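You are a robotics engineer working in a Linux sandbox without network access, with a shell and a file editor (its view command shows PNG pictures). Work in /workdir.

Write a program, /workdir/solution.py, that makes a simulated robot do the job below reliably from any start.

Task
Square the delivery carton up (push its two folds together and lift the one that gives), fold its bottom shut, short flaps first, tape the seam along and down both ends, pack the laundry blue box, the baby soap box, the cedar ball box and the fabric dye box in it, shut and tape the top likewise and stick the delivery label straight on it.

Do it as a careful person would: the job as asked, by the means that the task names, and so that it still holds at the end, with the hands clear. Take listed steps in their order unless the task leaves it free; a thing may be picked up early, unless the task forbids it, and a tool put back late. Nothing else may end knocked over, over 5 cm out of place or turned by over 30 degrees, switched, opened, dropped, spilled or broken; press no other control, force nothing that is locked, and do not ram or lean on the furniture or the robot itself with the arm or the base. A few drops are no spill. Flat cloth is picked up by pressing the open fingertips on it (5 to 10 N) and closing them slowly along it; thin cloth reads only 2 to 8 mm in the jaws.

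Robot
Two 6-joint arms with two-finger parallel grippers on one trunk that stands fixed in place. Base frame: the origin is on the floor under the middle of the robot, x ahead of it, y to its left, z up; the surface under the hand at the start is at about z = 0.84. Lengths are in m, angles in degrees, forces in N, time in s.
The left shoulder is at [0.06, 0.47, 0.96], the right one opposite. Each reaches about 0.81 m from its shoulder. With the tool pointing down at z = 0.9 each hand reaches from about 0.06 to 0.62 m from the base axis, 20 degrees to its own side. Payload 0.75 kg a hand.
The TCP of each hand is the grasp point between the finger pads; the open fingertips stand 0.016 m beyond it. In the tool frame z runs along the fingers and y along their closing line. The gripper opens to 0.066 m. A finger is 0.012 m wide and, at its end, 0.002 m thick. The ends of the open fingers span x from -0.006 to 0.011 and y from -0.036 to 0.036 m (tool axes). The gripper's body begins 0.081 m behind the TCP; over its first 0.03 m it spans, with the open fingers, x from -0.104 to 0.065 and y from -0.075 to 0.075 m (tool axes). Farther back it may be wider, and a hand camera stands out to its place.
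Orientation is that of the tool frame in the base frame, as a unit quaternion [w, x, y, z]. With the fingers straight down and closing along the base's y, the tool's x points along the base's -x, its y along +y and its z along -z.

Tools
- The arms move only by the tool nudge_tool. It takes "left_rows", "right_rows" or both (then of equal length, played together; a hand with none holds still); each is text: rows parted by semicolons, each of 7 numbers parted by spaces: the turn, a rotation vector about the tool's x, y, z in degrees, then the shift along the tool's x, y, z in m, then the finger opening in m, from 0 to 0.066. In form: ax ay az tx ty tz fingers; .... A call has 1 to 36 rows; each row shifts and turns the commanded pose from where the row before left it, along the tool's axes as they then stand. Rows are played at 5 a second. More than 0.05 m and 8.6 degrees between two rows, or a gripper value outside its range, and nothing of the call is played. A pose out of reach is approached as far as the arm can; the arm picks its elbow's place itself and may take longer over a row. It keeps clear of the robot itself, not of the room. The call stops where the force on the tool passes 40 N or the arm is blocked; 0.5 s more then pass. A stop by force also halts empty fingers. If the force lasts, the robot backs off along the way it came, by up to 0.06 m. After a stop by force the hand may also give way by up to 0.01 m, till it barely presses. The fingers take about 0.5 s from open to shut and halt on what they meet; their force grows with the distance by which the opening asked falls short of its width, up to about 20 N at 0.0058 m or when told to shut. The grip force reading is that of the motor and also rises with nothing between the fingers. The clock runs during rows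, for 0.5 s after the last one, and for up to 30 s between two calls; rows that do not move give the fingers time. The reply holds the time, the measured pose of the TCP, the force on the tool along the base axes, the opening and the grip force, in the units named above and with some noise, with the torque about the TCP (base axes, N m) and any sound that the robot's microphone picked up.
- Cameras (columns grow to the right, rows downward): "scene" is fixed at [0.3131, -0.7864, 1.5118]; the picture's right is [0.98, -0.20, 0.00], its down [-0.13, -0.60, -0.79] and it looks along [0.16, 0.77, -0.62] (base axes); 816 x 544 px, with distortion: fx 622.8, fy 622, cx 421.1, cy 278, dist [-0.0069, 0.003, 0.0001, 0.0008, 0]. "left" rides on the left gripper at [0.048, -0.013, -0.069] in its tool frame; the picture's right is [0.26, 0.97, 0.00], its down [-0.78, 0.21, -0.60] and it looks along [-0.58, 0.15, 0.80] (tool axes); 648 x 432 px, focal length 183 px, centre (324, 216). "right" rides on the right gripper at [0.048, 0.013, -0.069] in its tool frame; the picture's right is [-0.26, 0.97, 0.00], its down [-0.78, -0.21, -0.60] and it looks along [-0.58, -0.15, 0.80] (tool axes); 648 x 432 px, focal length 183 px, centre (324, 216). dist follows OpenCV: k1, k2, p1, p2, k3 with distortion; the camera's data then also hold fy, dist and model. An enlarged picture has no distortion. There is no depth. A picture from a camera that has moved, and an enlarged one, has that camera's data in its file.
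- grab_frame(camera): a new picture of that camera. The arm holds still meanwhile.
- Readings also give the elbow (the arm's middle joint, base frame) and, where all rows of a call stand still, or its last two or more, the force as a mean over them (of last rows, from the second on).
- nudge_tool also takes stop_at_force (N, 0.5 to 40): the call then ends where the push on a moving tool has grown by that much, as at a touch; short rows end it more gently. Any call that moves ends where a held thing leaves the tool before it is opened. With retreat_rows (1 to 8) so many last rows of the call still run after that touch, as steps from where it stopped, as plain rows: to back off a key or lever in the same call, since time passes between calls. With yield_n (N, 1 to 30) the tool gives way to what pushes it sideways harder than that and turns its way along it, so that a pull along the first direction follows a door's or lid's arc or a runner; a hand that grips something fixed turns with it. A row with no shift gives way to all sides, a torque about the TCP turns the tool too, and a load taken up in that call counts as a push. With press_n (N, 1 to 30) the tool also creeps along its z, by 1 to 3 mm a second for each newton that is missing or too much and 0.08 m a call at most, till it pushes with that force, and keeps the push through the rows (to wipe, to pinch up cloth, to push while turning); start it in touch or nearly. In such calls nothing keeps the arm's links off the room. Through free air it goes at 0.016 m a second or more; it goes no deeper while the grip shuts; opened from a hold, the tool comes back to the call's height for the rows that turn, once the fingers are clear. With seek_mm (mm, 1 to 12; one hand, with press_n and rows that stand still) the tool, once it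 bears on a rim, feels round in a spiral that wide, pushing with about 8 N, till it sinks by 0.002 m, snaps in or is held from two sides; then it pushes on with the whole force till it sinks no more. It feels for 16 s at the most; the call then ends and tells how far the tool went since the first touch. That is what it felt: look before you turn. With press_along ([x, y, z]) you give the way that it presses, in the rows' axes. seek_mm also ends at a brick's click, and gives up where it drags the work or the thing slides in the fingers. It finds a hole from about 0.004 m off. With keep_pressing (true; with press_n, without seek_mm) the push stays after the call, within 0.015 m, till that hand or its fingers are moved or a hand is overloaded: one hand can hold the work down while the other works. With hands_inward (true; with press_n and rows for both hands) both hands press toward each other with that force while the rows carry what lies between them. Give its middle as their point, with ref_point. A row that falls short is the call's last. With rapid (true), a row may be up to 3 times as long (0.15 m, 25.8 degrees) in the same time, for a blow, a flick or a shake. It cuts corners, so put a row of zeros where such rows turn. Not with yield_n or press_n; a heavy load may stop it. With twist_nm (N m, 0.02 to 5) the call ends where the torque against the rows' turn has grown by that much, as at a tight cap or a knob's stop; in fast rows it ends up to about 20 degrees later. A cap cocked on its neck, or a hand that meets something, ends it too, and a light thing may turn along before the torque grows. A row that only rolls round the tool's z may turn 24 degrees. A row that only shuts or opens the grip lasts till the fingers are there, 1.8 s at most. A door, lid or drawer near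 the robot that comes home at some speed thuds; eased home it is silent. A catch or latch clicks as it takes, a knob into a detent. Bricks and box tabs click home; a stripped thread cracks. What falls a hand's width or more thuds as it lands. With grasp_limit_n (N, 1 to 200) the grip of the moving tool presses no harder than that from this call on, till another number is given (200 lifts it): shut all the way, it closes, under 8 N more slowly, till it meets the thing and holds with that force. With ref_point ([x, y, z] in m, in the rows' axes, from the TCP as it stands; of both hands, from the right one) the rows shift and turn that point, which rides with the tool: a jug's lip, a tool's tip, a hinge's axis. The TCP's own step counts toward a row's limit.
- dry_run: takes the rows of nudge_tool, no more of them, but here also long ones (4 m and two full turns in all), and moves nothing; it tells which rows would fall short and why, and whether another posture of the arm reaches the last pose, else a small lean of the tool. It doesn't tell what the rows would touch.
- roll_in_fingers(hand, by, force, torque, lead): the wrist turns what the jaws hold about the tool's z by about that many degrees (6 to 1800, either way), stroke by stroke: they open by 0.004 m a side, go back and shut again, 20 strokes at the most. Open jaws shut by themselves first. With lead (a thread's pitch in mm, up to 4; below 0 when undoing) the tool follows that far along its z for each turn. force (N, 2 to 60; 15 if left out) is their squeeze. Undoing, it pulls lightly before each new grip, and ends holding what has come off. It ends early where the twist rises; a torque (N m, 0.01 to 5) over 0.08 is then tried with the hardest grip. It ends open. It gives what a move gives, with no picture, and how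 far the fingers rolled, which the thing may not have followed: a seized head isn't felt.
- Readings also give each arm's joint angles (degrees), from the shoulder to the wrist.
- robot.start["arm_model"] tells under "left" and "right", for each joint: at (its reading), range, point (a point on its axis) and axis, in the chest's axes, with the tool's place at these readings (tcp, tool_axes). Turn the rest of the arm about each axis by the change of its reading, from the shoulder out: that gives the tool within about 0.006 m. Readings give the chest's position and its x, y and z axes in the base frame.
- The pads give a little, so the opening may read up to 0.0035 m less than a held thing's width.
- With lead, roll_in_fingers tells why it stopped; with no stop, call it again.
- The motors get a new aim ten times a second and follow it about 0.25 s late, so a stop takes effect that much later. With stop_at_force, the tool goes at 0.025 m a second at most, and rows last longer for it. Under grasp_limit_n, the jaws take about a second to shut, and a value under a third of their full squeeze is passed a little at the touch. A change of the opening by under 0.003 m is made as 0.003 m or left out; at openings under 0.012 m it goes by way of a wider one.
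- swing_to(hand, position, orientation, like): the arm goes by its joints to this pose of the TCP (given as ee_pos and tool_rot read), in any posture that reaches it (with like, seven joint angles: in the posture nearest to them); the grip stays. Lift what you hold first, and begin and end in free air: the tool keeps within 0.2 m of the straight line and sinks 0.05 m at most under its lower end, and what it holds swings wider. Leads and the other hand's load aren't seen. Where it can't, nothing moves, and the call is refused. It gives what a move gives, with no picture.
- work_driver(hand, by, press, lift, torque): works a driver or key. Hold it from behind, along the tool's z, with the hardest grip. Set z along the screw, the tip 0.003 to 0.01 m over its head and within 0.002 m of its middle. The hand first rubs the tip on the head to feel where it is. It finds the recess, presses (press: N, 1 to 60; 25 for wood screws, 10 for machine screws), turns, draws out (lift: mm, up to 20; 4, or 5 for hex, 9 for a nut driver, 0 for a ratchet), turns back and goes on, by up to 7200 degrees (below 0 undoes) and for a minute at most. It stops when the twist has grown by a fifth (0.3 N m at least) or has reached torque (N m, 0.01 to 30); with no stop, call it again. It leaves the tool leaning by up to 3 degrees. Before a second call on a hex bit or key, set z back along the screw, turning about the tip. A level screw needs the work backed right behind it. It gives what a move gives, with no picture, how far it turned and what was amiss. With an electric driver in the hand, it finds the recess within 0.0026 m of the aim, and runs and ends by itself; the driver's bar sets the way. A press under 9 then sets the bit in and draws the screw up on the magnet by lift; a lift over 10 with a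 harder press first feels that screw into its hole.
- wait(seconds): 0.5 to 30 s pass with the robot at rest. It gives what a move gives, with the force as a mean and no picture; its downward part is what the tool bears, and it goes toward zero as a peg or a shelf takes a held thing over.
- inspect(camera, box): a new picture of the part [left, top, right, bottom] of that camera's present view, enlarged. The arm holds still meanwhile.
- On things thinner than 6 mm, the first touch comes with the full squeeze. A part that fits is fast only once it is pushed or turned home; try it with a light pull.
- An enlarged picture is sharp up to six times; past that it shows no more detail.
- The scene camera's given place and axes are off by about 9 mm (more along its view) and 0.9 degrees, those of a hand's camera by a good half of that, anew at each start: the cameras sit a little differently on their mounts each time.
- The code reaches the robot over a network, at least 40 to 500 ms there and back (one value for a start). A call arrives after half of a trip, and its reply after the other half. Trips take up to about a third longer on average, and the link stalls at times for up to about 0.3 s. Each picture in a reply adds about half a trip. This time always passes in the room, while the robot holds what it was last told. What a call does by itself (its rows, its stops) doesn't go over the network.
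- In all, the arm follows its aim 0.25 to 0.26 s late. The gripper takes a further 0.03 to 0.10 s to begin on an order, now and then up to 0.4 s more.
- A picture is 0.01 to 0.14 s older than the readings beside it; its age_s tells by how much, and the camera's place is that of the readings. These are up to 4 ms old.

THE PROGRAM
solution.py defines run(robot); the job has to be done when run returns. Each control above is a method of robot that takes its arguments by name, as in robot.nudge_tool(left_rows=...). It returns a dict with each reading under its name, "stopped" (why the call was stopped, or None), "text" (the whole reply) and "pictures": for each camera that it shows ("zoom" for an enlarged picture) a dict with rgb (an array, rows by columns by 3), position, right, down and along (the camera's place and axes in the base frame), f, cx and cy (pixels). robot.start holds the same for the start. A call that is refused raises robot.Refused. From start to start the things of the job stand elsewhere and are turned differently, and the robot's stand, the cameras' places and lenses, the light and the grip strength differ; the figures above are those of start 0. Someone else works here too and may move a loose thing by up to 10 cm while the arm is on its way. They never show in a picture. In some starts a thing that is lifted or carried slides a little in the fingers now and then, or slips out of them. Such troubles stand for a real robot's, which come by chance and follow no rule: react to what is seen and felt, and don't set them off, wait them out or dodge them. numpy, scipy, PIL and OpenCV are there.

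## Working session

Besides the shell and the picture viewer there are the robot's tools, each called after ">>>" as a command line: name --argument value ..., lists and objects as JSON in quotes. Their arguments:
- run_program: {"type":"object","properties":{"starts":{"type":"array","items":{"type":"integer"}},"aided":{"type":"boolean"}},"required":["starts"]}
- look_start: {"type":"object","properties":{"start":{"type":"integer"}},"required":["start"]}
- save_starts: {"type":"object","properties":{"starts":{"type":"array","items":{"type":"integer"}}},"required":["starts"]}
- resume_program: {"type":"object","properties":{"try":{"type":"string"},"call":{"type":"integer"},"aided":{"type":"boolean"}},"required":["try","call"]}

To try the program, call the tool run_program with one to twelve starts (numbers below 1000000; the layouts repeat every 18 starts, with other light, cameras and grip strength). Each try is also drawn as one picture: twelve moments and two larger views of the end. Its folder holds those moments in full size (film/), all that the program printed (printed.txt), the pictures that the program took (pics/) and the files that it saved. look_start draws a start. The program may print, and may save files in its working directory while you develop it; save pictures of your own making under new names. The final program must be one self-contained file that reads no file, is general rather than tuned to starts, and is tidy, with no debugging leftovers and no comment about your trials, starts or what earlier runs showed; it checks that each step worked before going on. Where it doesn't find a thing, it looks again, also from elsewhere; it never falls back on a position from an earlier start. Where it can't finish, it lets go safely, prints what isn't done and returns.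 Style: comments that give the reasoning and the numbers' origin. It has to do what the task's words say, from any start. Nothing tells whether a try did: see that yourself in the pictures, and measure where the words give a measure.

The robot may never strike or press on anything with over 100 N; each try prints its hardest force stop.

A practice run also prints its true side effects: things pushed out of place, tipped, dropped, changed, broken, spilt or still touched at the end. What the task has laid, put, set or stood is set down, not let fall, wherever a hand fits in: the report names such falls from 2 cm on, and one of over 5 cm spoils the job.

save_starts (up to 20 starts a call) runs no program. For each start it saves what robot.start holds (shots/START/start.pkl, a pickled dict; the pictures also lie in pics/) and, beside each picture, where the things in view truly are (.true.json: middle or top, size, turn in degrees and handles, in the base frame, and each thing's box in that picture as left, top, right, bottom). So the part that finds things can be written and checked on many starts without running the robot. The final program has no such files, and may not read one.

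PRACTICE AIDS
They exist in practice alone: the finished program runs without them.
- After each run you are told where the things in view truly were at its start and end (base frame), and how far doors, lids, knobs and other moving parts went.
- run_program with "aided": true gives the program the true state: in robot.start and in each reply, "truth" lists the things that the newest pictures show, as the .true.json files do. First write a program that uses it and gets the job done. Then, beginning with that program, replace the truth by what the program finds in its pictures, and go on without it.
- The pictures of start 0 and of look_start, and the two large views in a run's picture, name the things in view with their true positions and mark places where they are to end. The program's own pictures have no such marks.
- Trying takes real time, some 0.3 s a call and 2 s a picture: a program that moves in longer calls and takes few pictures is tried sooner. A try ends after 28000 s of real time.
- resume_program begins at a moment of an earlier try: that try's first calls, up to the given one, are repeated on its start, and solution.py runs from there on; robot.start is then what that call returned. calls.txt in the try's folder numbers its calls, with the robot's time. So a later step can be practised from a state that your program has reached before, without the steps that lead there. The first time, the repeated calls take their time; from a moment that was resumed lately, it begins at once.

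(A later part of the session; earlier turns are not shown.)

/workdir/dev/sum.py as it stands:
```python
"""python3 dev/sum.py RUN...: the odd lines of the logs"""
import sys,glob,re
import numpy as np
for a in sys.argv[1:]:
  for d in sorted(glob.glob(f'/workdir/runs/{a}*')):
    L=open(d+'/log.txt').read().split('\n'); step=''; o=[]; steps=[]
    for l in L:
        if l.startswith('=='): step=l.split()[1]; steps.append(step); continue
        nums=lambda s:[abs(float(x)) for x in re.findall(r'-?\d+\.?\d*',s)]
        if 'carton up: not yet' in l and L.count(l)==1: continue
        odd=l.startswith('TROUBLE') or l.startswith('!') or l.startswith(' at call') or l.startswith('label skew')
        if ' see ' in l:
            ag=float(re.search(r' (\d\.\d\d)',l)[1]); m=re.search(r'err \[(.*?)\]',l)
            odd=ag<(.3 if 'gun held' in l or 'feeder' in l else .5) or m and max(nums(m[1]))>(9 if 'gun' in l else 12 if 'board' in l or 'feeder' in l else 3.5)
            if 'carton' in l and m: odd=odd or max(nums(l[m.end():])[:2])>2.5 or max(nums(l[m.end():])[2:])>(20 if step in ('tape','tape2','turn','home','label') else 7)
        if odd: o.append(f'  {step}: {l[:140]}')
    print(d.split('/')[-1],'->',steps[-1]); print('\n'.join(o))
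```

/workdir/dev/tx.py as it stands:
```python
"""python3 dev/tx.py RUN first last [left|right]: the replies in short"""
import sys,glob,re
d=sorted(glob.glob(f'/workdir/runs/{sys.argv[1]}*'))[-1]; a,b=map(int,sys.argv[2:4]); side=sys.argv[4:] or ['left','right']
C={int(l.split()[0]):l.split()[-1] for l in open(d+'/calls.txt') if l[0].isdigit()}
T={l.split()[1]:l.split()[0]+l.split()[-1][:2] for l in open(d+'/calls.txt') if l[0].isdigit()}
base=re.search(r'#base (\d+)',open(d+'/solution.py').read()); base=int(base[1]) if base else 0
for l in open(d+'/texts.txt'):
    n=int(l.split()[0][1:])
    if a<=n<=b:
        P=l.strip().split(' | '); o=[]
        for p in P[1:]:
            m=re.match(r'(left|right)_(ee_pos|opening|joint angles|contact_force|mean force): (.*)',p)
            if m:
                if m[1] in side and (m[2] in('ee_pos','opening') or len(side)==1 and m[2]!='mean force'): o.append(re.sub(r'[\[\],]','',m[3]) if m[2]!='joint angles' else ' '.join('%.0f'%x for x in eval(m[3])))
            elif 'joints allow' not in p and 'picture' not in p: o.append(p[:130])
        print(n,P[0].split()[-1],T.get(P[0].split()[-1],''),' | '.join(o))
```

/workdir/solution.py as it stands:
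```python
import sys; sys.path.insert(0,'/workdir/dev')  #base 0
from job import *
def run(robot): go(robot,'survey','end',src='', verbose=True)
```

```bash
cd /workdir && python3 dev/sum.py 125 | cut -c1-200
```

```text
125_start103 -> finished
  pack2: [459] see baby held 0.37 err [-1. 0.9 -0.8] yaw 0.4 tilt 17
  pack4: [562] see fabric 0.02 err [-73.5 -12.3 -0.3] yaw -5.1
  pack4: [566] see fabric 0.86 err [-3.6 -0.5 4. ] yaw -0.1
  short2: [632] see carton 0.82 [346 -110 892] s 132 sh 87 [-34 11 -39 2] err [-0.7 -1.3 -0.7] -0.3 -0.5 [0 10 0 1]
  top: ! fold the long top flaps: a move was stopped: hand out of reach, approached as far as the arm can: row 8 (row 8: the arm would meet the rob
  top:  at call 686 follow:314 < swing:240 < swing:245 < travel:76 < travel:27 < fold_long_flaps_over_goods:161 < attempt:82
  top: ! fold the long top flaps: not yet
  top: [718] see carton 0.83 [346 -107 892] s 131 sh 87 [51 94 -38 87] err [-1.2 -0.4 -0.6] -0.1 -0.4 [0 9 1 -2]
  label: label skew 0.5821792234165457
125_start110 -> finished
  tape2: [741] see gun held 0.27 roller err [-21 10 -38] piv 15.6 true 25.1 [-63 15 -6]
  tape2: ! tape the top: the gun has slid in the jaws
  tape2:  at call 741 check_gun:122 < take_gun:104 < tape:260 < <lambda>:54 < attempt:82
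  tape2: [749] see gun held 0.33 roller err [-23 12 -40] piv 15.5 true 25.9 [-63 14 -5]
  tape2: ! get clear: a move was stopped: stopped in row 2 (right hand): the force on the tool passed its limit at 40 N (the readings are from after 
  tape2:  at call 755 move:307 < set_down:314 < lay_gun:133 < recover:110
  tape2: ! tape the top: not yet
  label: label skew 0.7530328143157305
125_start113 -> finished
  pack4: [488] see fabric 1.00 err [-11.8 -0.2 -0.1] yaw -2.2
  pack4: [491] see fabric 0.65 err [-1.9 -0.9 3.9] yaw 4.9
  label: label skew 0.06718966341136934
125_start122 -> finished
  tape: [196] see carton 0.77 [412 -182 966] s 120 sh 90 [53 91 53 90] err [1.7 -2.9 -0.8] 0.3 -2.7 [0 2 -1 -1]
  tape: [232] see gun held 0.54 roller err [-6 -3 -10] piv -3.4 true -0.8 [-68 19 -53]
  label: label skew 0.12175290616835355
125_start130 -> tape
  crease: ! crease the short bottom flaps: a move was stopped: hand out of reach, approached as far as the arm can: row 1 (row 1: the arm can't take t
  crease:  at call 143 move:307 < crease_short_flap:60 < crease_short_flaps:47 < attempt:82
  crease: [150] see carton 0.77 [437 -168 967] s 118 sh 92 [3 89 -2 68] err [1.3 0.6 0.4] 0.2 -0.1 [3 1 -2 -23]
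  crease: ! crease the short bottom flaps: not yet
  tape: [233] see carton 0.81 [437 -163 967] s 117 sh 90 [85 90 84 90] err [2.9 -0.7 -0.9] -0.3 -2.7 [-5 0 -6 -3]
  tape: ! tape the bottom: a move was stopped: stopped in row 2 (right hand): the force on the tool passed its limit at 40 N (the readings are from 
  tape:  at call 328 move:307 < roll:211 < press_tape:242 < tape_last_wall:328 < tape:267 < <lambda>:48 < attempt:82
  tape: ! get clear: a move was stopped: stopped in row 4 (right hand): the force on the tool passed its limit at 40 N (the readings are from after 
  tape:  at call 329 move:307 < draw_back:130 < recover:104
  tape: ! get clear: a move was stopped: stopped in row 5 (right hand): the force on the tool passed its limit at 40 N (the readings are from after 
  tape:  at call 330 move:307 < draw_back:130 < recover:104
  tape: ! tape the bottom: not yet
  tape: [406] see carton 0.74 [423 -159 968] s 111 sh 89 [86 90 83 90] err [2.6 -2.8 0. ] -0.5 -3.4 [-5 0 -7 -2]
  tape: [418] see carton 0.79 [423 -157 967] s 111 sh 90 [87 90 86 90] err [2.5 -0.9 -0.5] -0.5 -2.8 [-3 0 -4 -3]
  tape: ! tape the bottom: a move was stopped: stopped in row 2 (right hand): the force on the tool passed its limit at 40 N (the readings are from 
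  tape:  at call 481 move:307 < roll:211 < press_tape:242 < tape_last_wall:328 < tape:267 < <lambda>:48 < attempt:82
  tape: ! get clear: a move was stopped: stopped in row 4 (right hand): the force on the tool passed its limit at 40 N (the readings are from after 
  tape:  at call 482 move:307 < draw_back:130 < recover:104
  tape: ! get clear: a move was stopped: stopped in row 4 (right hand): the force on the tool passed its limit at 40 N (the readings are from after 
  tape:  at call 483 move:307 < draw_back:130 < recover:104
```

```bash
cd /workdir/dev && cat /tmp/ff.py; cat tr.py; python3 tr.py 125_start130 312 333; python3 tx.py 125_start130 328 330 | cut -c1-900
```

```text
import sys; sys.path.insert(0,'/workdir/dev')
from tr import *
for d in sorted(sum([glob.glob(f'/workdir/runs/{a}*') for a in sys.argv[1:]],[])):
  T={}
  for l in open(d+'/texts.txt'):
    m=re.match(r'#(\d+) ',l)
    if m: T[int(m[1])]=l
  A=Arm('right'); o=[]
  for r in rows(d[14:]):
    if not r['carton'] or not r['gun'] or r['n'] not in T: continue
    B=Carton(Pose(*r['carton'][:2]),*r['carton'][2:]); R=Pose(*r['arms'][1][:2]); ro=B.pose.inv()((R*Pose(*r['gun']))(ROLLER))
    m=re.search(r'right_contact_force: (\[.*?\])',T[r['n']])
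    if m and .12<ro[0]<.15 and abs(ro[1])<.02 and ro[2]<LID-.005: 
        o.append((A.stretch(R),norm(eval(m[1])),eval(m[1]),re.search(r'right_joint angles: (\[.*?\])',T[r['n']])[1],B.pose.p.round(3),round(B.seam),R.p[2]))
  for hi in (1,0):
    p=[x for x in o if (x[4][2]>.93)==hi]
    if p: x=max(p,key=lambda x:x[1]); print(d[14:],hi,'stretch %.3f..%.3f'%(min(x[0] for x in p),max(x[0] for x in p)),'F %.0f'%x[1],*x[2:6])
"""python3 dev/tr.py RUN a b: per call the true carton against the believed one, the tips and the roller"""
from job import *
def rows(run):
    f=open(sorted(glob.glob(f'/workdir/runs/{run}*/trace.pkl'),key=len)[0],'rb'); o=[]
    while True:
        try: o.append(pickle.load(f))
        except EOFError: return o
def S(v): return ' '.join('%d'%x for x in np.round(v))
if __name__=='__main__':
    a,b=map(int,sys.argv[2:4]); old=None
    for r in rows(sys.argv[1]):
        if not r['carton']: continue
        B=Carton(Pose(*r['carton'][:2]),*r['carton'][2:]); t=old=tmodel(fake(r['truth']),old) or old
        if not a<=r['n']<=b: continue
        if not t.lies: t=canon(t,B.seam)
        d=B.pose.inv()*t.pose; L,R=[Pose(x[0],x[1]) for x in r['arms']]; Ti=t.pose.inv()
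        o=[r['n'],'dC',S(d.p*1000),'/',' '.join('%.1f'%x for x in turn_of(d.R)),'sh%.0f'%t.shear,S(t.flaps[1]),'| L',S((Ti(L.ahead(TIP).p)-LID*Z)*1000)]
        g=r['truth'].get('red tape gun')
        if r['gun'] and g:
            P=R.inv(); c=P(g['centre']); u=unit(c-P(g['handles'][0])-.0165*Y); w=unit(np.cross(u,Y)); G=R*Pose(c,np.column_stack([u,np.cross(w,u),w]))
            I=Pose(*r['gun']); goal=Pose(*r['arms'][1][2:4]); ax=Ti.R@G.R[:,2]
            o+=['| ro',S((Ti(G(ROLLER))-LID*Z)*1000),'ax',S(np.degrees(ax[::2])*np.sign(ax[1])),'defl',S(Ti.R@((R*I)(ROLLER)-(goal*I)(ROLLER))*1000)]
        else: o+=['| R',S((Ti(R.ahead(TIP).p)-LID*Z)*1000),'op',S([x[4]*1000 for x in r['arms']])]
        print(*o,*[h[7:] for h in r['heard']])
312 dC -1 1 1 / -0.6 0.0 0.2 sh93 90 90 90 92 | L 94 -61 9 | ro 63 -6 13 ax 0 1 defl 2 0 -8
313 dC -1 1 1 / -0.6 0.0 0.3 sh93 90 90 90 92 | L 94 -60 9 | ro 63 -6 20 ax 0 1 defl 2 1 -7
314 dC -2 -1 1 / -0.3 -0.5 0.2 sh93 90 90 90 92 | L 96 -58 9 | ro 70 -9 12 ax 0 -1 defl -3 -3 4 rip
315 dC 0 0 2 / -1.0 0.6 0.1 sh93 90 90 90 92 | L 92 -60 9 | ro 68 -6 13 ax 0 0 defl 0 -1 8 rip
316 dC 0 0 2 / -1.0 0.4 0.2 sh93 90 90 90 92 | L 93 -60 8 | ro 70 -4 13 ax 0 0 defl 3 0 9
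317 dC -1 0 1 / -0.7 0.0 0.2 sh93 90 90 90 92 | L 94 -59 8 | ro 67 -5 13 ax 0 -1 defl 3 0 11
318 dC 0 0 2 / -1.0 0.6 0.1 sh93 90 90 90 92 | L 92 -60 9 | ro 67 -8 13 ax 0 0 defl -4 -2 11
319 dC 3 2 3 / -1.8 1.8 0.2 sh93 90 90 90 92 | L 89 -62 9 | ro 69 -10 13 ax 0 1 defl -5 -3 10 rip
320 dC 3 2 3 / -1.8 1.8 0.2 sh93 90 90 90 92 | L 89 -62 9 | ro 77 -10 13 ax 0 0 defl -7 -3 11
321 dC 3 2 3 / -1.8 1.8 0.2 sh93 90 90 90 92 | L 89 -62 9 | ro 89 -8 13 ax 0 1 defl -5 -3 9 rip
322 dC 3 2 3 / -1.8 1.8 0.2 sh93 90 90 90 92 | L 89 -62 9 | ro 100 -7 13 ax 0 1 defl -6 -2 9
323 dC 3 2 3 / -1.8 1.8 0.2 sh93 90 90 90 92 | L 89 -62 9 | ro 100 -7 13 ax 0 1 defl -6 -2 9
324 dC 3 2 3 / -1.8 1.8 0.2 sh93 90 90 90 92 | L 89 -62 9 | ro 100 -7 13 ax 0 1 defl -6 -2 9
325 dC -5 -1 1 / 0.2 -2.1 0.5 sh93 90 90 90 92 | L 94 -58 8 | ro 127 -4 10 ax -5 1 defl 3 1 -6
326 dC -5 -1 1 / 0.2 -2.1 0.5 sh93 90 90 90 92 | L 94 -58 9 | ro 141 -3 4 ax -4 1 defl 5 1 -8
327 dC -5 -1 1 / 0.2 -2.1 0.5 sh93 90 90 90 92 | L 94 -58 9 | ro 140 -4 -30 ax -5 2 defl 2 2 -9
328 dC -8 -3 0 / 1.2 -3.3 0.4 sh93 90 90 90 92 | L 98 -55 9 | ro 131 -2 -43 ax -4 3 defl 3 2 -33 o far: 1, the hardest at 40 N  in row 2 (right hand): the force on the tool passed its limit at 40 N (the readings are from after the stop); the commanded pose is now the measured one
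329 dC -8 -3 0 / 1.2 -3.3 0.5 sh93 90 90 90 92 | L 98 -56 9 | ro 132 22 -69 ax -4 5 defl 4 -25 -158 o far: 2, the hardest at 40 N  in row 4 (right hand): the force on the tool passed its limit at 40 N (the readings are from after the stop); the commanded pose is now the measured one
330 dC -8 -3 0 / 1.2 -3.3 0.5 sh93 90 90 90 92 | L 98 -56 9 | ro 132 50 -87 ax -4 8 defl 3 -21 -153 snap o far: 3, the hardest at 40 N  in row 5 (right hand): the force on the tool passed its limit at 40 N (the readings are from after the stop); the commanded pose is now the measured one
331 dC -8 -3 0 / 1.2 -3.3 0.8 sh93 90 90 90 92 | L 98 -57 10 | ro 136 97 40 ax -4 9 defl 6 0 -11 o far: 3, the hardest at 40 N
332 dC -8 -3 0 / 1.1 -3.3 0.8 sh93 90 90 90 92 | L 100 -53 58 | ro 136 101 39 ax -3 9 defl 5 1 -11 o far: 3, the hardest at 40 N
333 dC -8 -3 0 / 1.1 -3.3 0.8 sh93 90 90 90 92 | L 149 -82 171 | ro 136 101 41 ax -3 9 defl 6 1 -10 o far: 3, the hardest at 40 N
328 486.9 326nu 0.4549 -0.027 1.0446 | 0.0 | 0.3242 0.164 1.016 | 0.0112 | stops so far: 1, the hardest at 40 N | stopped in row 2 (right hand): the force on the tool passed its limit at 40 N (the readings are from after the stop); the commande
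329 488.3 327nu 0.4549 -0.027 1.0448 | 0.0 | 0.3023 0.156 0.9826 | 0.0112 | stops so far: 2, the hardest at 40 N | stopped in row 4 (right hand): the force on the tool passed its limit at 40 N (the readings are from after the stop); the commande
330 489.8 328nu 0.455 -0.027 1.0449 | 0.0 | 0.2774 0.1449 0.9577 | 0.0112 | heard: snap | stops so far: 3, the hardest at 40 N | stopped in row 5 (right hand): the force on the tool passed its limit at 40 N (the readings are from after the stop); the commande
```

View /workdir/runs/125_start130/film.png

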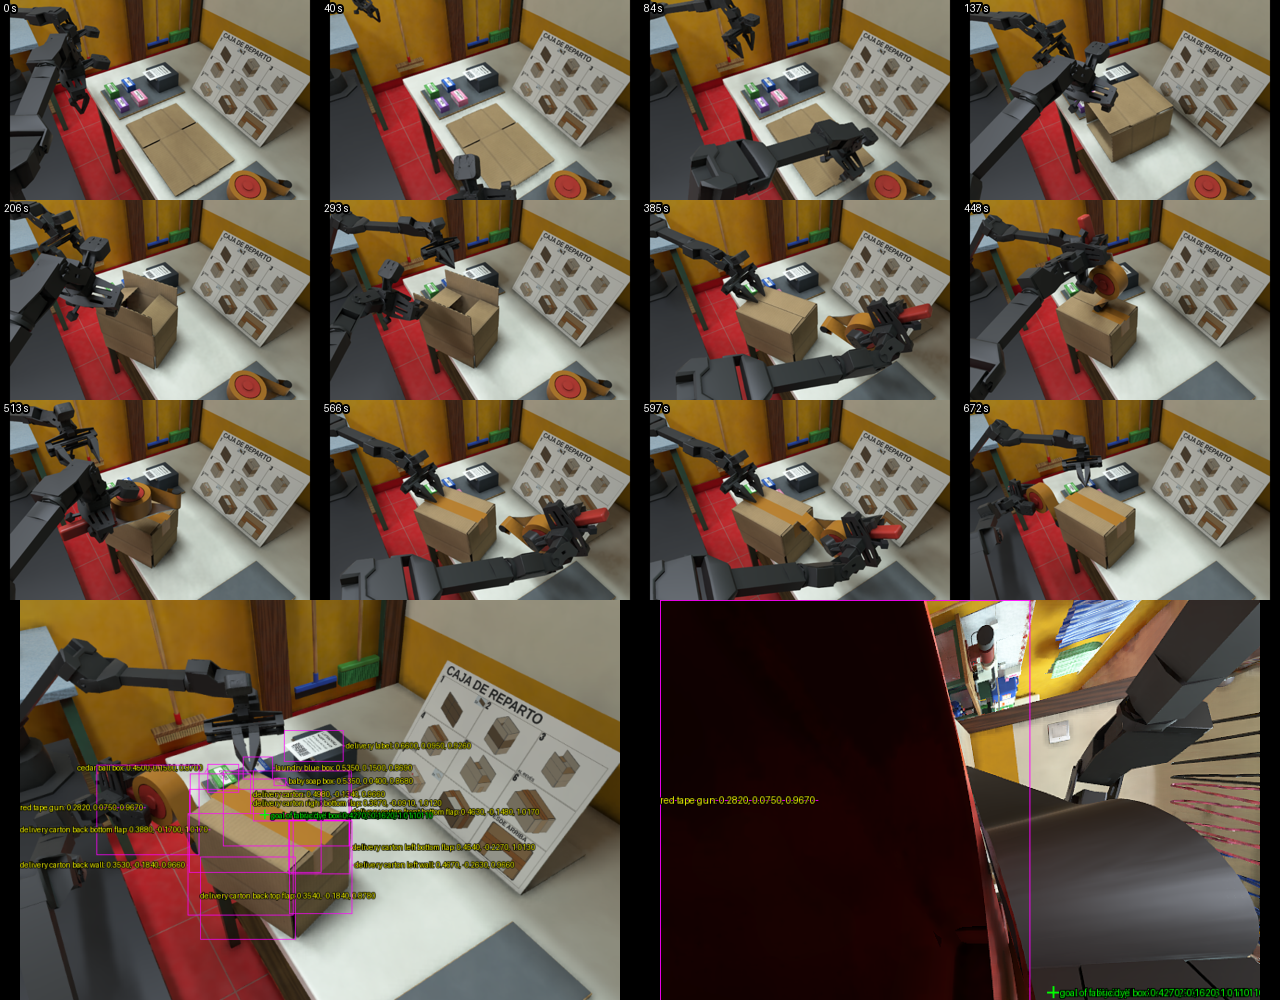

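```bash
cd /workdir; ls; ls src dev; wc -l src/*; cd dev; python3 /tmp/ff.py 125 124 118
```

```text
dev
pics
runs
shots
solution.py
src
start0
dev:
__pycache__
aid.py
build.py
cal1.py
cal2.py
cal3.py
cal4.py
cal5.py
cal6.py
cal7.py
casts.py
drv.py
dry.py
ed.py
exp_lip.py
expo.py
fast.py
gh.py
h.py
job.py
kin.py
lat.py
lib.py
lid.py
lint.py
mont.py
obs.pkl
p.sh
rec.py
rect.py
search1.py
search2.py
search3.py
show.py
state
sum.py
sysid.py
t1.py
tapes.py
tints.py
tp.py
tr.py
tv.py
two.py
tx.py
vis.py

src:
HEAD.txt
__pycache__
a_geom.py
b_arm.py
c_things.py
d_ways.py
e_see.py
f_calibrate.py
h_look.py
l_square.py
m_close.py
n_tape.py
o_turn.py
p_pack.py
q_label.py
z_job.py
      9 src/HEAD.txt
      0 src/__pycache__
    176 src/a_geom.py
    363 src/b_arm.py
    124 src/c_things.py
     78 src/d_ways.py
    224 src/e_see.py
     96 src/f_calibrate.py
    320 src/h_look.py
    108 src/l_square.py
    164 src/m_close.py
    351 src/n_tape.py
     93 src/o_turn.py
    207 src/p_pack.py
     78 src/q_label.py
    161 src/z_job.py
   2552 total
118_start36 1 stretch 0.536..0.550 F 31 [-2.8, 29.5, -7.3] [87.7, 43.8, 0.0, 63.3, 80.1, -56.9, 26.5] [ 0.373 -0.148  0.966] 120
118_start36 0 stretch 0.483..0.497 F 27 [-6.4, 22.8, -12.4] [96.8, 41.3, 0.0, 83.9, 66.7, -57.8, 48.1] [ 0.336 -0.123  0.892] 134
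118_start38 1 stretch 0.533..0.546 F 28 [-0.1, 27.6, -7.1] [83.7, 41.4, 0.0, 67.5, 77.4, -55.8, 28.6] [ 0.414 -0.155  0.967] 120
118_start38 0 stretch 0.476..0.491 F 25 [-4.2, 22.1, -11.7] [91.1, 39.1, 0.0, 87.4, 62.0, -57.6, 51.4] [ 0.386 -0.132  0.893] 134
118_start39 1 stretch 0.543..0.561 F 30 [-0.4, 28.4, -9.5] [86.0, 44.8, 0.0, 62.0, 82.1, -56.5, 20.3] [ 0.378 -0.136  0.966] 121
118_start39 0 stretch 0.501..0.514 F 26 [-6.7, 22.3, -11.3] [95.8, 42.4, 0.0, 79.6, 69.5, -56.5, 40.1] [ 0.335 -0.098  0.893] 136
118_start40 1 stretch 0.537..0.552 F 23 [-3.0, -22.2, -3.0] [81.4, 45.7, 0.0, 60.1, 77.9, -55.6, 22.9] [ 0.431 -0.17   0.967] 118
118_start40 0 stretch 0.454..0.464 F 24 [-1.5, 19.7, -13.3] [84.1, 36.3, 0.0, 93.6, 54.7, -56.3, 52.3] [ 0.436 -0.173  0.892] 131
118_start46 1 stretch 0.535..0.547 F 31 [0.0, 29.4, -9.1] [83.0, 42.4, 0.0, 66.4, 73.2, -51.9, 28.5] [ 0.419 -0.154  0.966] 120
118_start46 0 stretch 0.506..0.521 F 30 [-4.8, 26.6, -13.1] [88.6, 45.7, 0.0, 76.6, 63.3, -54.4, 44.1] [ 0.398 -0.131  0.892] 129
118_start47 1 stretch 0.531..0.548 F 29 [-2.8, 28.1, -8.2] [86.2, 42.3, 0.0, 65.4, 81.0, -56.2, 23.1] [ 0.38  -0.152  0.966] 120
118_start47 0 stretch 0.490..0.503 F 26 [-6.5, 22.4, -11.4] [95.8, 41.2, 0.0, 82.7, 68.3, -56.6, 43.4] [ 0.336 -0.117  0.893] 134
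118_start50 1 stretch 0.497..0.513 F 25 [-1.4, 23.3, -8.5] [83.9, 34.7, 0.0, 79.4, 72.4, -56.7, 35.0] [ 0.413 -0.182  0.965] 121
118_start50 0 stretch 0.452..0.464 F 24 [-5.0, 20.1, -11.8] [92.1, 34.6, 0.0, 94.6, 65.1, -62.0, 51.3] [ 0.381 -0.176  0.891] 131
118_start53 1 stretch 0.515..0.526 F 18 [1.8, -18.3, -1.6] [91.9, 42.3, 0.0, 72.3, 72.5, -62.9, 35.8] [ 0.367 -0.155  0.968] 125
118_start53 0 stretch 0.494..0.504 F 28 [-8.6, 23.7, -12.0] [98.9, 42.4, 0.0, 81.6, 64.3, -61.6, 45.5] [ 0.328 -0.117  0.893] 134
124_start1002 1 stretch 0.516..0.530 F 29 [-3.0, 27.1, -9.1] [89.2, 39.4, 0.0, 72.9, 72.3, -57.6, 30.4] [ 0.375 -0.157  0.967] 122
124_start1002 0 stretch 0.483..0.494 F 27 [-7.1, 22.1, -12.8] [97.5, 41.2, 0.0, 85.4, 60.5, -58.9, 48.6] [ 0.337 -0.122  0.893] 134
124_start112 1 stretch 0.535..0.544 F 27 [1.2, 25.3, -8.8] [81.8, 41.5, 0.0, 67.3, 74.8, -53.3, 25.8] [ 0.424 -0.161  0.968] 116
124_start112 0 stretch 0.461..0.473 F 24 [-1.5, 20.4, -12.2] [84.0, 36.8, 0.0, 92.1, 55.1, -55.2, 51.8] [ 0.437 -0.17   0.893] 130
124_start131 1 stretch 0.510..0.517 F 27 [-1.9, 25.9, -8.0] [89.6, 35.7, 0.0, 76.7, 75.7, -58.0, 28.9] [ 0.371 -0.163  0.969] 124
124_start131 0 stretch 0.484..0.495 F 27 [-7.5, 22.8, -11.8] [97.3, 40.0, 0.0, 85.6, 64.8, -58.5, 45.2] [ 0.333 -0.121  0.891] 134
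124_start132 1 stretch 0.521..0.532 F 29 [-3.8, 27.1, -8.7] [89.4, 39.3, 0.0, 70.4, 77.7, -57.7, 30.3] [ 0.374 -0.152  0.97 ] 122
124_start132 0 stretch 0.507..0.519 F 29 [-7.4, 25.3, -11.5] [96.1, 43.6, 0.0, 77.7, 67.6, -57.2, 45.6] [ 0.346 -0.107  0.895] 133
124_start142 1 stretch 0.520..0.530 F 26 [-3.7, 24.9, -8.2] [89.0, 39.9, 0.0, 70.5, 76.5, -60.6, 28.9] [ 0.376 -0.159  0.966] 121
124_start142 0 stretch 0.476..0.489 F 25 [-7.9, 20.8, -11.8] [99.1, 39.5, 0.0, 86.7, 65.3, -62.7, 47.5] [ 0.33  -0.129  0.892] 135
124_start158 1 stretch 0.518..0.529 F 26 [0.3, 25.0, -8.5] [83.0, 39.1, 0.0, 71.5, 75.8, -58.7, 30.7] [ 0.415 -0.18   0.965] 118
124_start158 0 stretch 0.443..0.455 F 23 [-4.8, 18.6, -12.4] [91.5, 34.0, 0.0, 97.1, 59.4, -61.5, 55.9] [ 0.381 -0.174  0.892] 132
125_start103 1 stretch 0.505..0.520 F 25 [-3.5, 23.4, -8.7] [90.7, 37.8, 0.0, 76.1, 70.2, -60.5, 30.7] [ 0.376 -0.158  0.965] 124
125_start103 0 stretch 0.518..0.530 F 27 [-6.7, 23.3, -11.5] [96.6, 47.2, 0.0, 73.5, 64.6, -62.0, 39.9] [ 0.347 -0.106  0.892] 131
125_start110 1 stretch 0.532..0.534 F 28 [0.6, 26.6, -9.0] [83.5, 40.2, 0.0, 68.1, 79.4, -52.3, 28.0] [ 0.418 -0.152  0.967] 120
125_start110 0 stretch 0.513..0.523 F 26 [-2.8, 23.1, -10.8] [88.5, 44.6, 0.0, 75.1, 69.4, -55.8, 42.2] [ 0.396 -0.123  0.892] 129
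125_start113 1 stretch 0.508..0.527 F 26 [-2.4, 24.9, -8.5] [88.3, 37.5, 0.0, 75.2, 74.9, -57.1, 29.0] [ 0.374 -0.161  0.965] 123
125_start113 0 stretch 0.488..0.498 F 26 [-7.4, 22.2, -11.2] [97.4, 41.0, 0.0, 84.3, 65.7, -59.7, 44.2] [ 0.334 -0.12   0.892] 134
125_start122 1 stretch 0.520..0.527 F 17 [-0.7, -17.2, -2.1] [83.3, 41.3, 0.0, 73.3, 70.4, -56.9, 38.6] [ 0.412 -0.177  0.965] 119
125_start122 0 stretch 0.450..0.461 F 25 [-4.5, 21.6, -11.9] [91.3, 35.8, 0.0, 94.8, 59.3, -62.3, 54.1] [ 0.381 -0.169  0.892] 131
125_start130 1 stretch 0.558..0.577 F 26 [-3.7, -25.9, -3.2] [80.6, 52.4, 0.0, 47.3, 82.3, -54.2, 16.4] [ 0.421 -0.155  0.966] 111wc: src/__pycache__: Is a directory
```

```bash
cd /workdir; cat src/n_tape.py
```

```text
from m_close import *
# ---------------------------------------------------------------- taping

TAIL = LID - 0.052  # the roller goes this far down the end walls; the tape then reaches 60 mm down
LANES = -0.002, -0.01  # where the roller runs, from the seam toward the robot
FROM_ABOVE = vec(0, 0, 90, 0, 90, 0)  # the right arm's posture over the lying gun
GUN_DEPTH = 0.053  # how far below the handle's axis the TCP is, when the handle lies at the fingers' roots


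def gun_at(roller, seam, lean):
    """The gun with its roller at a point, for taping toward the heading `seam`; at lean 0 its handle is upright."""
    ahead = rot_z(seam) @ X
    x, y = -cosd(lean) * Z - sind(lean) * ahead, sind(lean) * Z - cosd(lean) * ahead
    R = np.column_stack([x, y, np.cross(x, y)])
    return Pose(roller - R @ ROLLER, R)


def twisted(gun, force, give):
    """The gun turned about the grip by `give` degrees per N m of its own weight and of a force on its roller."""
    grip, axis = gun(HANDLE), gun.R[:, 2]
    torque = np.cross(gun(ROLLER) - grip, force) + np.cross(gun((0.02, 0, 0)) - grip, -1.7 * Z)
    return gun.turned(give * axis * (axis @ torque), grip)


def tape_contrast(views, carton, side):
    """How much redder than the card beside it the seam shows, every 4 mm: on the lid (side 0) or down an end wall.

    In log(red/green), tape differs from card by 0.08 in deep shade and by 0.2 in the light."""
    spots = ([(side * END, LID - drop) for drop in np.arange(0.008, 0.053, 0.004)] if side
             else [(x, LID) for x in np.arange(0.008 - END, END - 0.007, 0.004)])
    across = np.outer((0.008, 0.012, 0.016, 0.036, 0.044, 0.052), (-1, 1)).ravel()  # the tape is 48 mm wide
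    points = carton.pose([[(x, y, z) for y in across] for x, z in spots])
    normal = carton.pose.R @ (side * X if side else Z)
    contrast, sharpness = np.zeros((2, len(views), len(spots)))
    for index, view in enumerate(views):
        if unit(view.pose.p - points[0, 0]) @ normal > 0.3:
            pixels = view.pixels(points)
            rgb = view.sample(pixels)
            tint = np.log(rgb + 4) @ vec(1, -1, 0)
            usable = view.sees(points.reshape(-1, 3)).reshape(tint.shape).all(1) & (rgb[:, 0, 1] < 0.96 * view.ceiling)
            contrast[index] = np.median(tint[:, :6], 1) - np.median(tint[:, 6:], 1)
            sharpness[index] = np.linalg.norm(np.gradient(pixels[:, 0], axis=0), axis=1) * usable
    # Glare may hide the tape from one camera; a blurred view may hide a gap.
    return np.where(sharpness > sharpness.max(0) / 2, contrast, -1).max(0)[sharpness.any(0)]


class Taping:
    """Takes the tape gun, tapes the seam that faces up, and lays the gun down."""

    def over_handle(self, gun, along, depth):
        """The right tool over the handle of the lying gun, its TCP that far below the handle's axis."""
        return Pose(gun((along, HANDLE[1], -depth)), aim(heading(gun.R[:, 0]), 90))

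    def reach_for_gun(self, along, depth, above, opening):
        """Bring the right hand over the lying gun's handle, and see from there that it has not been moved."""
        for _ in range(4):
            self.travel(self.right, self.over_handle(self.gun.pose, along, depth) + above * Z, opening, FROM_ABOVE)
            if self.stays(self.gun, self.right, 0.006, 0.4):  # the red handle hardly shows against a red floor
                self.gun_home = self.gun_home or self.gun.pose
                return self.over_handle(self.gun.pose, along, depth)
            self.see(self.gun, self.right, 0.3, 75)
        raise Trouble('the tape gun does not stay where it was seen')

    def slide_gun(self, goal):
        """Take the lying gun's handle between the fingertips and slide it over its board."""
        rig, right = self.rig, self.right
        start, end = self.reach_for_gun(-0.052, 0.004, 0.08, OPEN), self.over_handle(goal, -0.052, 0.004)
        rig.move({right: start + 0.035 * Z}, speed=0.08)
        rig.settle(right)
        rig.move({right: start}, speed=0.06)
        rig.settle(right)
        rig.move({right: 0.0}, hold=2)
        rig.move({right: end}, speed=0.06)
        rig.move({right: [0.05, end + 0.07 * Z]})
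        self.gun.pose = goal
        self.see(self.gun, right, 0.3, 75)

    def overhanging(self, y):
        """The gun at that y, lying with the place where it is held 27 mm out over the table's edge."""
        point = vec(self.table_edge - y * sind(self.table_slant) - 0.027 - HANDLE[0], y, 0)
        return Pose(point + Z * (self.support(point + ROLL) + self.gun.size[2] / 2))

    def take_gun(self):
        """Between the fingertips the gun would swing down. So its handle is drawn out over the table's edge and
        taken at the fingers' roots, where it lies against the hand."""
        rig, right, gun = self.rig, self.right, self.gun
        self.see(gun, right, 0.3, 75)
        for _ in range(3):
            goal = self.overhanging(gun.pose.p[1])
            if abs(gun.pose(HANDLE)[0] - goal(HANDLE)[0]) < 0.008 and abs(heading(gun.pose.R[:, 0])) < 12:
                break
            self.slide_gun(goal)
        deep = self.reach_for_gun(HANDLE[0], GUN_DEPTH, 0.125, OPEN)
        rig.move({right: (deep + 0.03 * Z, 0.05)}, speed=0.08)
        rig.settle(right)
        rig.move({right: deep}, speed=0.04)
        rig.settle(right, tries=1)
        rig.move({right: 0.0}, hold=3)
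        if not 0.007 < right.opening < 0.017:
            raise Trouble("the gun's handle is not between the fingers' roots")
        self.carry(right, gun, 0.2, -GUN_DEPTH)
        rig.move({right: deep + 0.12 * Z}, speed=0.06)
        self.show_gun()
        self.check_gun()

    def show_gun(self):
        """The gun can slide and swing in the plane of the jaws, which the left camera sees from the side."""
        self.travel(self.right, Pose(self.carton.pose.p * (0, 1, 0) + (0.27, -0.13, 1.1), aim(0, 90)))
        self.watch(self.left, (self.right.pose * self.gun.in_hand).p, 0.26, -15, 5)
        self.see_held(self.gun, self.shots('left', 'scene'))

    def find_gun(self):
        """Look for the gun under the place where it left the hand."""
        gun = self.gun
        height = self.support(gun.pose(ROLL)) + gun.size[2] / 2
        gun.pose = Pose(vec(*gun.pose.p[:2], height), rot_z(heading(gun.pose.R[:, 0])))
        self.see(gun, self.right, 0.3, 75)

    def check_gun(self):
        """The fingers toe in, so the jaws are forced open as the handle slides toward their tips."""
        if self.right.opening > self.right.load[2] + 0.002 or abs(self.gun.in_hand.R[2, 0]) > sind(9):
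            raise Trouble('the gun has slid in the jaws')

    def gun_has_shifted(self):
        """Over the carton the cameras see the gun to about 5 mm only, so just a larger change is believed."""
        before = self.gun.in_hand
        self.see_held(self.gun, self.track_carton())
        if norm(self.gun.in_hand(ROLLER) - before(ROLLER)) < 0.009:
            self.gun.in_hand = before
        return self.gun.in_hand is not before

    def lay_gun(self, y):
        self.set_down(self.gun, self.overhanging(y), 0.05, FROM_ABOVE)

    def put_gun_back(self):
        if abs(self.gun.pose.p[1] - self.gun_home.p[1]) > 0.06:  # it cannot be slid up onto its board
            self.take_gun()
            self.lay_gun(self.gun_home.p[1])
        self.slide_gun(self.gun_home)

    def is_gun_back(self):
        return np.abs(self.gun.blocks() - self.gun_home(self.gun.parts)).max() < 0.025

    def hold_lid(self, along):
        """The left fingers come down astride the seam and hold both long flaps shut."""
        carton, rig, left = self.carton, self.rig, self.left

        def at(angle, dip):
            point = carton.flap(NEAR, angle)((along, 0.056, CARD / 2))
            _, half, z = carton.pose.inv()(point)
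            pose = tip(carton.pose((along, 0, z + 0.004)), aim(carton.seam - 180, dip))
            return left.pressing(pose, -Z * np.interp(angle, (52, 90), (0, 19))), min(OPEN, max(2 * half - 0.004, 0.03))

        dip = next((dip for dip in range(50, 30, -4) if left.stretch(at(45, dip)[0] + 0.025 * Z) < REACH), 30)
        self.travel(left, at(45, dip)[0] + 0.025 * Z, OPEN)
        self.carton_stays()
        rig.settle(left)
        rig.move({left: [at(angle, dip) for angle in sweep(50, 90)]}, speed=0.06, hold=1)
        if carton.pose.inv()(left.pose.ahead(TIP).p)[2] > LID + 0.014:
            raise Trouble('the long flaps do not shut')
        carton.flaps[TOP] = 90

    def roller(self, x, z, facing, lean, force):
        """The right tool's pose with the roller pressing on the carton at (x, z) of its seam's plane.

        `facing` is the surface's direction: -90 the right wall, 0 the lid, 90 the left wall. The gun twists about
        the grip by 8 degrees per N m, wrist and pads together, and the arm gives by 1 mm for 0.8 N."""
        carton = self.carton
        normal = carton.pose.R @ vec(sind(facing), 0, cosd(facing))
        gun = gun_at(carton.pose((x, self.lane, z)) + normal * ROLLER_RADIUS, carton.seam, lean)
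        pose = twisted(gun, normal * force, -8) * self.gun.in_hand.inv() - normal * force / 800
        if facing > 0:  # each degree of skew spares the arm 5 mm of its reach
            return pose.turned(np.clip((self.right.stretch(pose) - REACH + 0.025) / 0.005, 0, 5) * Z, gun(ROLLER))
        # Over the lid the wrist is bent backward. Where it would be nearly straight, its last joint would run into
        # its stop, so there the gun is skewed the other way.
        skewed = [pose.turned(-skew * Z, gun(ROLLER)) for skew in (range(22) if facing == 0 else ())]
        return next((at for at in skewed for q in self.right.postures(at) if q[4] < 0 and q[3] > 20 and q[5] < 155),
                    pose)

    def over_the_top(self, start, end):
        """Postures from one call of `roller` to another, across the place where the wrist is straight.

        Keeping the gun upright there would spin the forearm into its stop. So the forearm and the wrist go evenly
        from the one value to the other, and the gun may lean sideways meanwhile; its roller keeps to its way."""
        right, ahead = self.right, self.carton.pose.R[:, 0]
        first, last = (next((q for q in right.postures(self.roller(*station)) if q[4] * side > 0), None)
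                       for station, side in ((start, 1), (end, -1)))
        if first is None or last is None:
            raise Trouble('the gun cannot be brought round the first edge')
        point, postures = self.gun.in_hand(ROLLER), []
        for share in np.linspace(0, 1, 14):
            wanted, q = self.roller(*(vec(*start) + share * (vec(*end) - start))), first + share * (last - first)

            def miss(change):
                pose = right.forward(q + np.insert(change, 3, (0, 0)))
                spin = turn_of(pose.R @ wanted.R.T)
                clear = unit(Z - ahead) * 0.025 * math.radians(norm(spin))  # a roller that leans dips one rim
                return [*(pose(point) - wanted(point) - clear) * 1000, spin @ np.cross(Z, ahead)]

            postures.append(q + np.insert(least_squares(miss, np.zeros(4)).x, 3, (0, 0)))
        return postures

    def roll(self, x, z, facing, lean, force, tries=4, speed=0.05):
        """Move the roller on to a place, steering it by the joints' readings.

        The force readings are all friction. How hard the roller presses shows in how far the soft arm is held
        back, and it goes deeper till that is right."""
        right, carton = self.right, self.carton
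        normal = carton.pose.R @ vec(sind(facing), 0, cosd(facing))
        for _ in range(tries):
            self.rig.move({right: self.roller(x, z, facing, lean, force) + self.steer}, speed=speed)
            is_at, sent_to = ((pose * self.gun.in_hand)(ROLLER) for pose in (right.pose, right.goal))
            miss = (carton.pose((x, self.lane, z)) + normal * ROLLER_RADIUS
                    - twisted(right.pose * self.gun.in_hand, normal * force, 3)(ROLLER))
            if norm(is_at - sent_to) > 0.028:
                raise Trouble('the roller is caught')
            if force:
                sunk = miss @ normal
                lever = np.cross(is_at - right.pose.p, normal) @ right.pose.R[:, 2]
                lacking = force * (1 / 800 + math.radians(4.9) * lever ** 2) - (is_at - sent_to) @ normal
                # Deeper than this the roller has slipped off the lid's edge, or is pushing the carton away.
                deepest = 0.008 if not facing and abs(x) > END - 0.02 else 0.014
                miss = miss - normal * (sunk + (lacking if sunk < deepest else 0))
            self.steer = np.clip(self.steer + 0.7 * miss, -0.02, 0.02)
            if norm(miss) < 0.003:
                break

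    def press_tape(self, places, rips=1, again=None):
        """Roll over some places and listen: the tape rips off its roll for every 20 mm that stick.

        It sticks only within 15 mm of the seam, and the gun tends to creep toward the hand between the jaws. So if
        too few rips are heard, the roller is lifted, and set on harder and in the other lane: at the same places,
        or at those given."""
        wanted, way = self.rig.heard['rip'] + rips, places
        for more in (0, 1.5, 1.5):
            if more:
                self.lift_roller(*way[-1])
                self.lane = LANES[0] if self.gun_has_shifted() else sum(LANES) - self.lane
                way = again or places
                self.lift_roller(*way[0])
            for index, (*place, force) in enumerate(way):
                self.roll(*place, force + more, 2 if index else 6, 0.035)
            if self.rig.heard['rip'] >= wanted:
                break

    def tape_along(self, places):
        """Roll on in steps of 10 mm. A rip comes with every second one, and is overdue at the third."""
        silent = []
        for place in places:
            heard, silent = self.rig.heard['rip'], silent + [place]
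            self.press_tape([place], len(silent) == 3, silent)
            if self.rig.heard['rip'] > heard or len(silent) == 3:
                silent = []

    def lift_roller(self, x, z, facing, lean, _):
        self.roll(x + 0.006 * sind(facing), z + 0.006 * cosd(facing), facing, lean, 0, tries=2)

    def tape(self, aside):
        """One strip up the right wall, along the seam and down the left wall; the gun is then laid at y = aside."""
        self.take_gun()
        self.hold_lid(0.072)
        self.in_one_piece = False
        self.tape_first_wall()
        # The tails of the two seams overlap. There the tape may catch on the other one and be cut, which does no harm.
        snaps = self.rig.heard['snap']
        self.tape_lid()
        self.tape_last_wall()
        in_one_piece = self.rig.heard['snap'] == snaps
        self.tape_tail()
        self.strips, self.in_one_piece = self.strips + 1, in_one_piece
        self.cut_tape()
        self.lay_gun(aside)

    def is_taped(self):
        # A shut flap is seen to 11 degrees; a loose one rests below 65.
        if self.carton.flaps[TOP, [FAR, NEAR]].min() < 76:
            return False
        if not (self.in_one_piece and self.shows_tape()):
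            if self.strips < 3:
                return False
            print('! Even after three strips, the tape does not show everywhere.')
        self.strips = 0
        return True

    def tape_first_wall(self):
        self.lane = LANES[0]
        self.travel(self.right, self.roller(-END - 0.05, LID + 0.01, -90, -48, 0), like=vec(0, 0, 90, 90, 60, 110))
        self.check_gun()
        self.gun_has_shifted()
        self.roll(-END - 0.01, TAIL, -90, -55, 0)
        lower, tail, middle, upper, edge = [(-END, z, -90, -55, 6.5)
                                            for z in (TAIL - 0.008, TAIL, LID - 0.031, LID - 0.014, LID - 0.006)]
        self.press_tape([tail, middle], 2, [lower, middle])
        self.track_carton()  # the roller tips it by up to 3 degrees
        self.press_tape([upper], 1, [edge])

    def tape_lid(self):
        carton, rig, left, right = self.carton, self.rig, self.left, self.right
        heard, start, end = rig.heard['rip'], (-END - 0.002, LID, -70, -35, 0), (-END + 0.006, LID + 0.005, 0, 30, 0)
        rig.move({right: self.roller(*start)}, speed=0.06)
        rig.follow({right: self.over_the_top(start, end)})
        self.track_carton()  # if the tape's pull had tipped it, it has now dropped back
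        self.roll(*end)
        # It has to stick right at the first edge, or it is cut there. The long flaps end 7 mm short of the last one.
        places = [(x, LID, 0, np.interp(x, (-END, -0.03, END), (31, 12, 31)), 6)
                  for x in np.linspace(0.008 - END, END - 0.014, 22)]
        self.press_tape(places[:1], rig.heard['rip'] == heard)
        self.tape_along(places[1:9])
        # The tape holds the flaps now. The left hand makes way and holds the carton beside the tape,
        # because the tape's pull would tip it over.
        beside = self.beside_seam()
        rig.move({left: [left.pose + carton.pose.R @ vec(0.02, 0, 0.012), (beside + 0.02 * Z, 0.0)]}, speed=0.08)
        rig.settle(left)
        rig.move({left: [beside, left.pressing(beside, -14 * Z)]}, speed=0.05)
        self.track_carton()
        self.tape_along(places[9:])
        self.track_carton()

    def beside_seam(self):
        return tip(self.carton.pose((0.09, -0.064, LID + 0.005)), aim(self.carton.seam - 222, 21))

    def tape_last_wall(self):
        self.roll(END, LID + 0.005, 15, 50, 0, tries=1)
        self.roll(END + 0.004, LID + 0.003, 55, 75, 0, tries=1)
        # Set on any higher, the roller would climb back onto the edge.
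        places = [(END, LID - drop, 90, 85, 5.5) for drop in (0.022, 0.013, 0.032)]
        self.lift_roller(*places[0])
        self.press_tape(places, 2)

    def tape_tail(self):
        middle, tail, lower = [(END, LID - drop, 90, 85, 5.5) for drop in (0.032, 0.049, 0.055)]
        self.press_tape([tail], 1, [middle, lower])
        self.lift_roller(*tail)

    def cut_tape(self):
        """The blade cuts the tape once the gun is about 0.1 m from where it last stuck. Then the left hand lets go."""
        carton, rig, left, right = self.carton, self.rig, self.left, self.right
        off = self.roller(END, TAIL, 90, 85, 0)
        rig.move({right: [off + carton.pose.R @ vec(*step) for step in ((0.014, 0.025, 0.02), (0.018, 0.07, 0.135))]},
                 speed=0.08)
        beside = self.beside_seam()
        rig.move({left: [beside + 0.015 * Z, beside + carton.pose.R @ vec(0.05, -0.01, 0.04)]})

    def shows_tape(self):
        """Whether the tape shows along the seam and down both ends, without a gap."""
        carton = self.carton
        views = self.shots('left', 'right', 'scene')
        views.append(self.watch(self.right, carton.pose((-END, 0, LID - 0.03)), 0.24, 55, 30))
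        self.log('tape', views, carton, carton, None)
        print('tape', *[np.round(np.percentile(tape_contrast(views, carton, side), (0, 50)) * 100) for side in (-1, 0, 1) if len(tape_contrast(views, carton, side))])
        return all((tape_contrast(views, carton, side) < 0.045).sum() < 2 for side in (-1, 0, 1))
```

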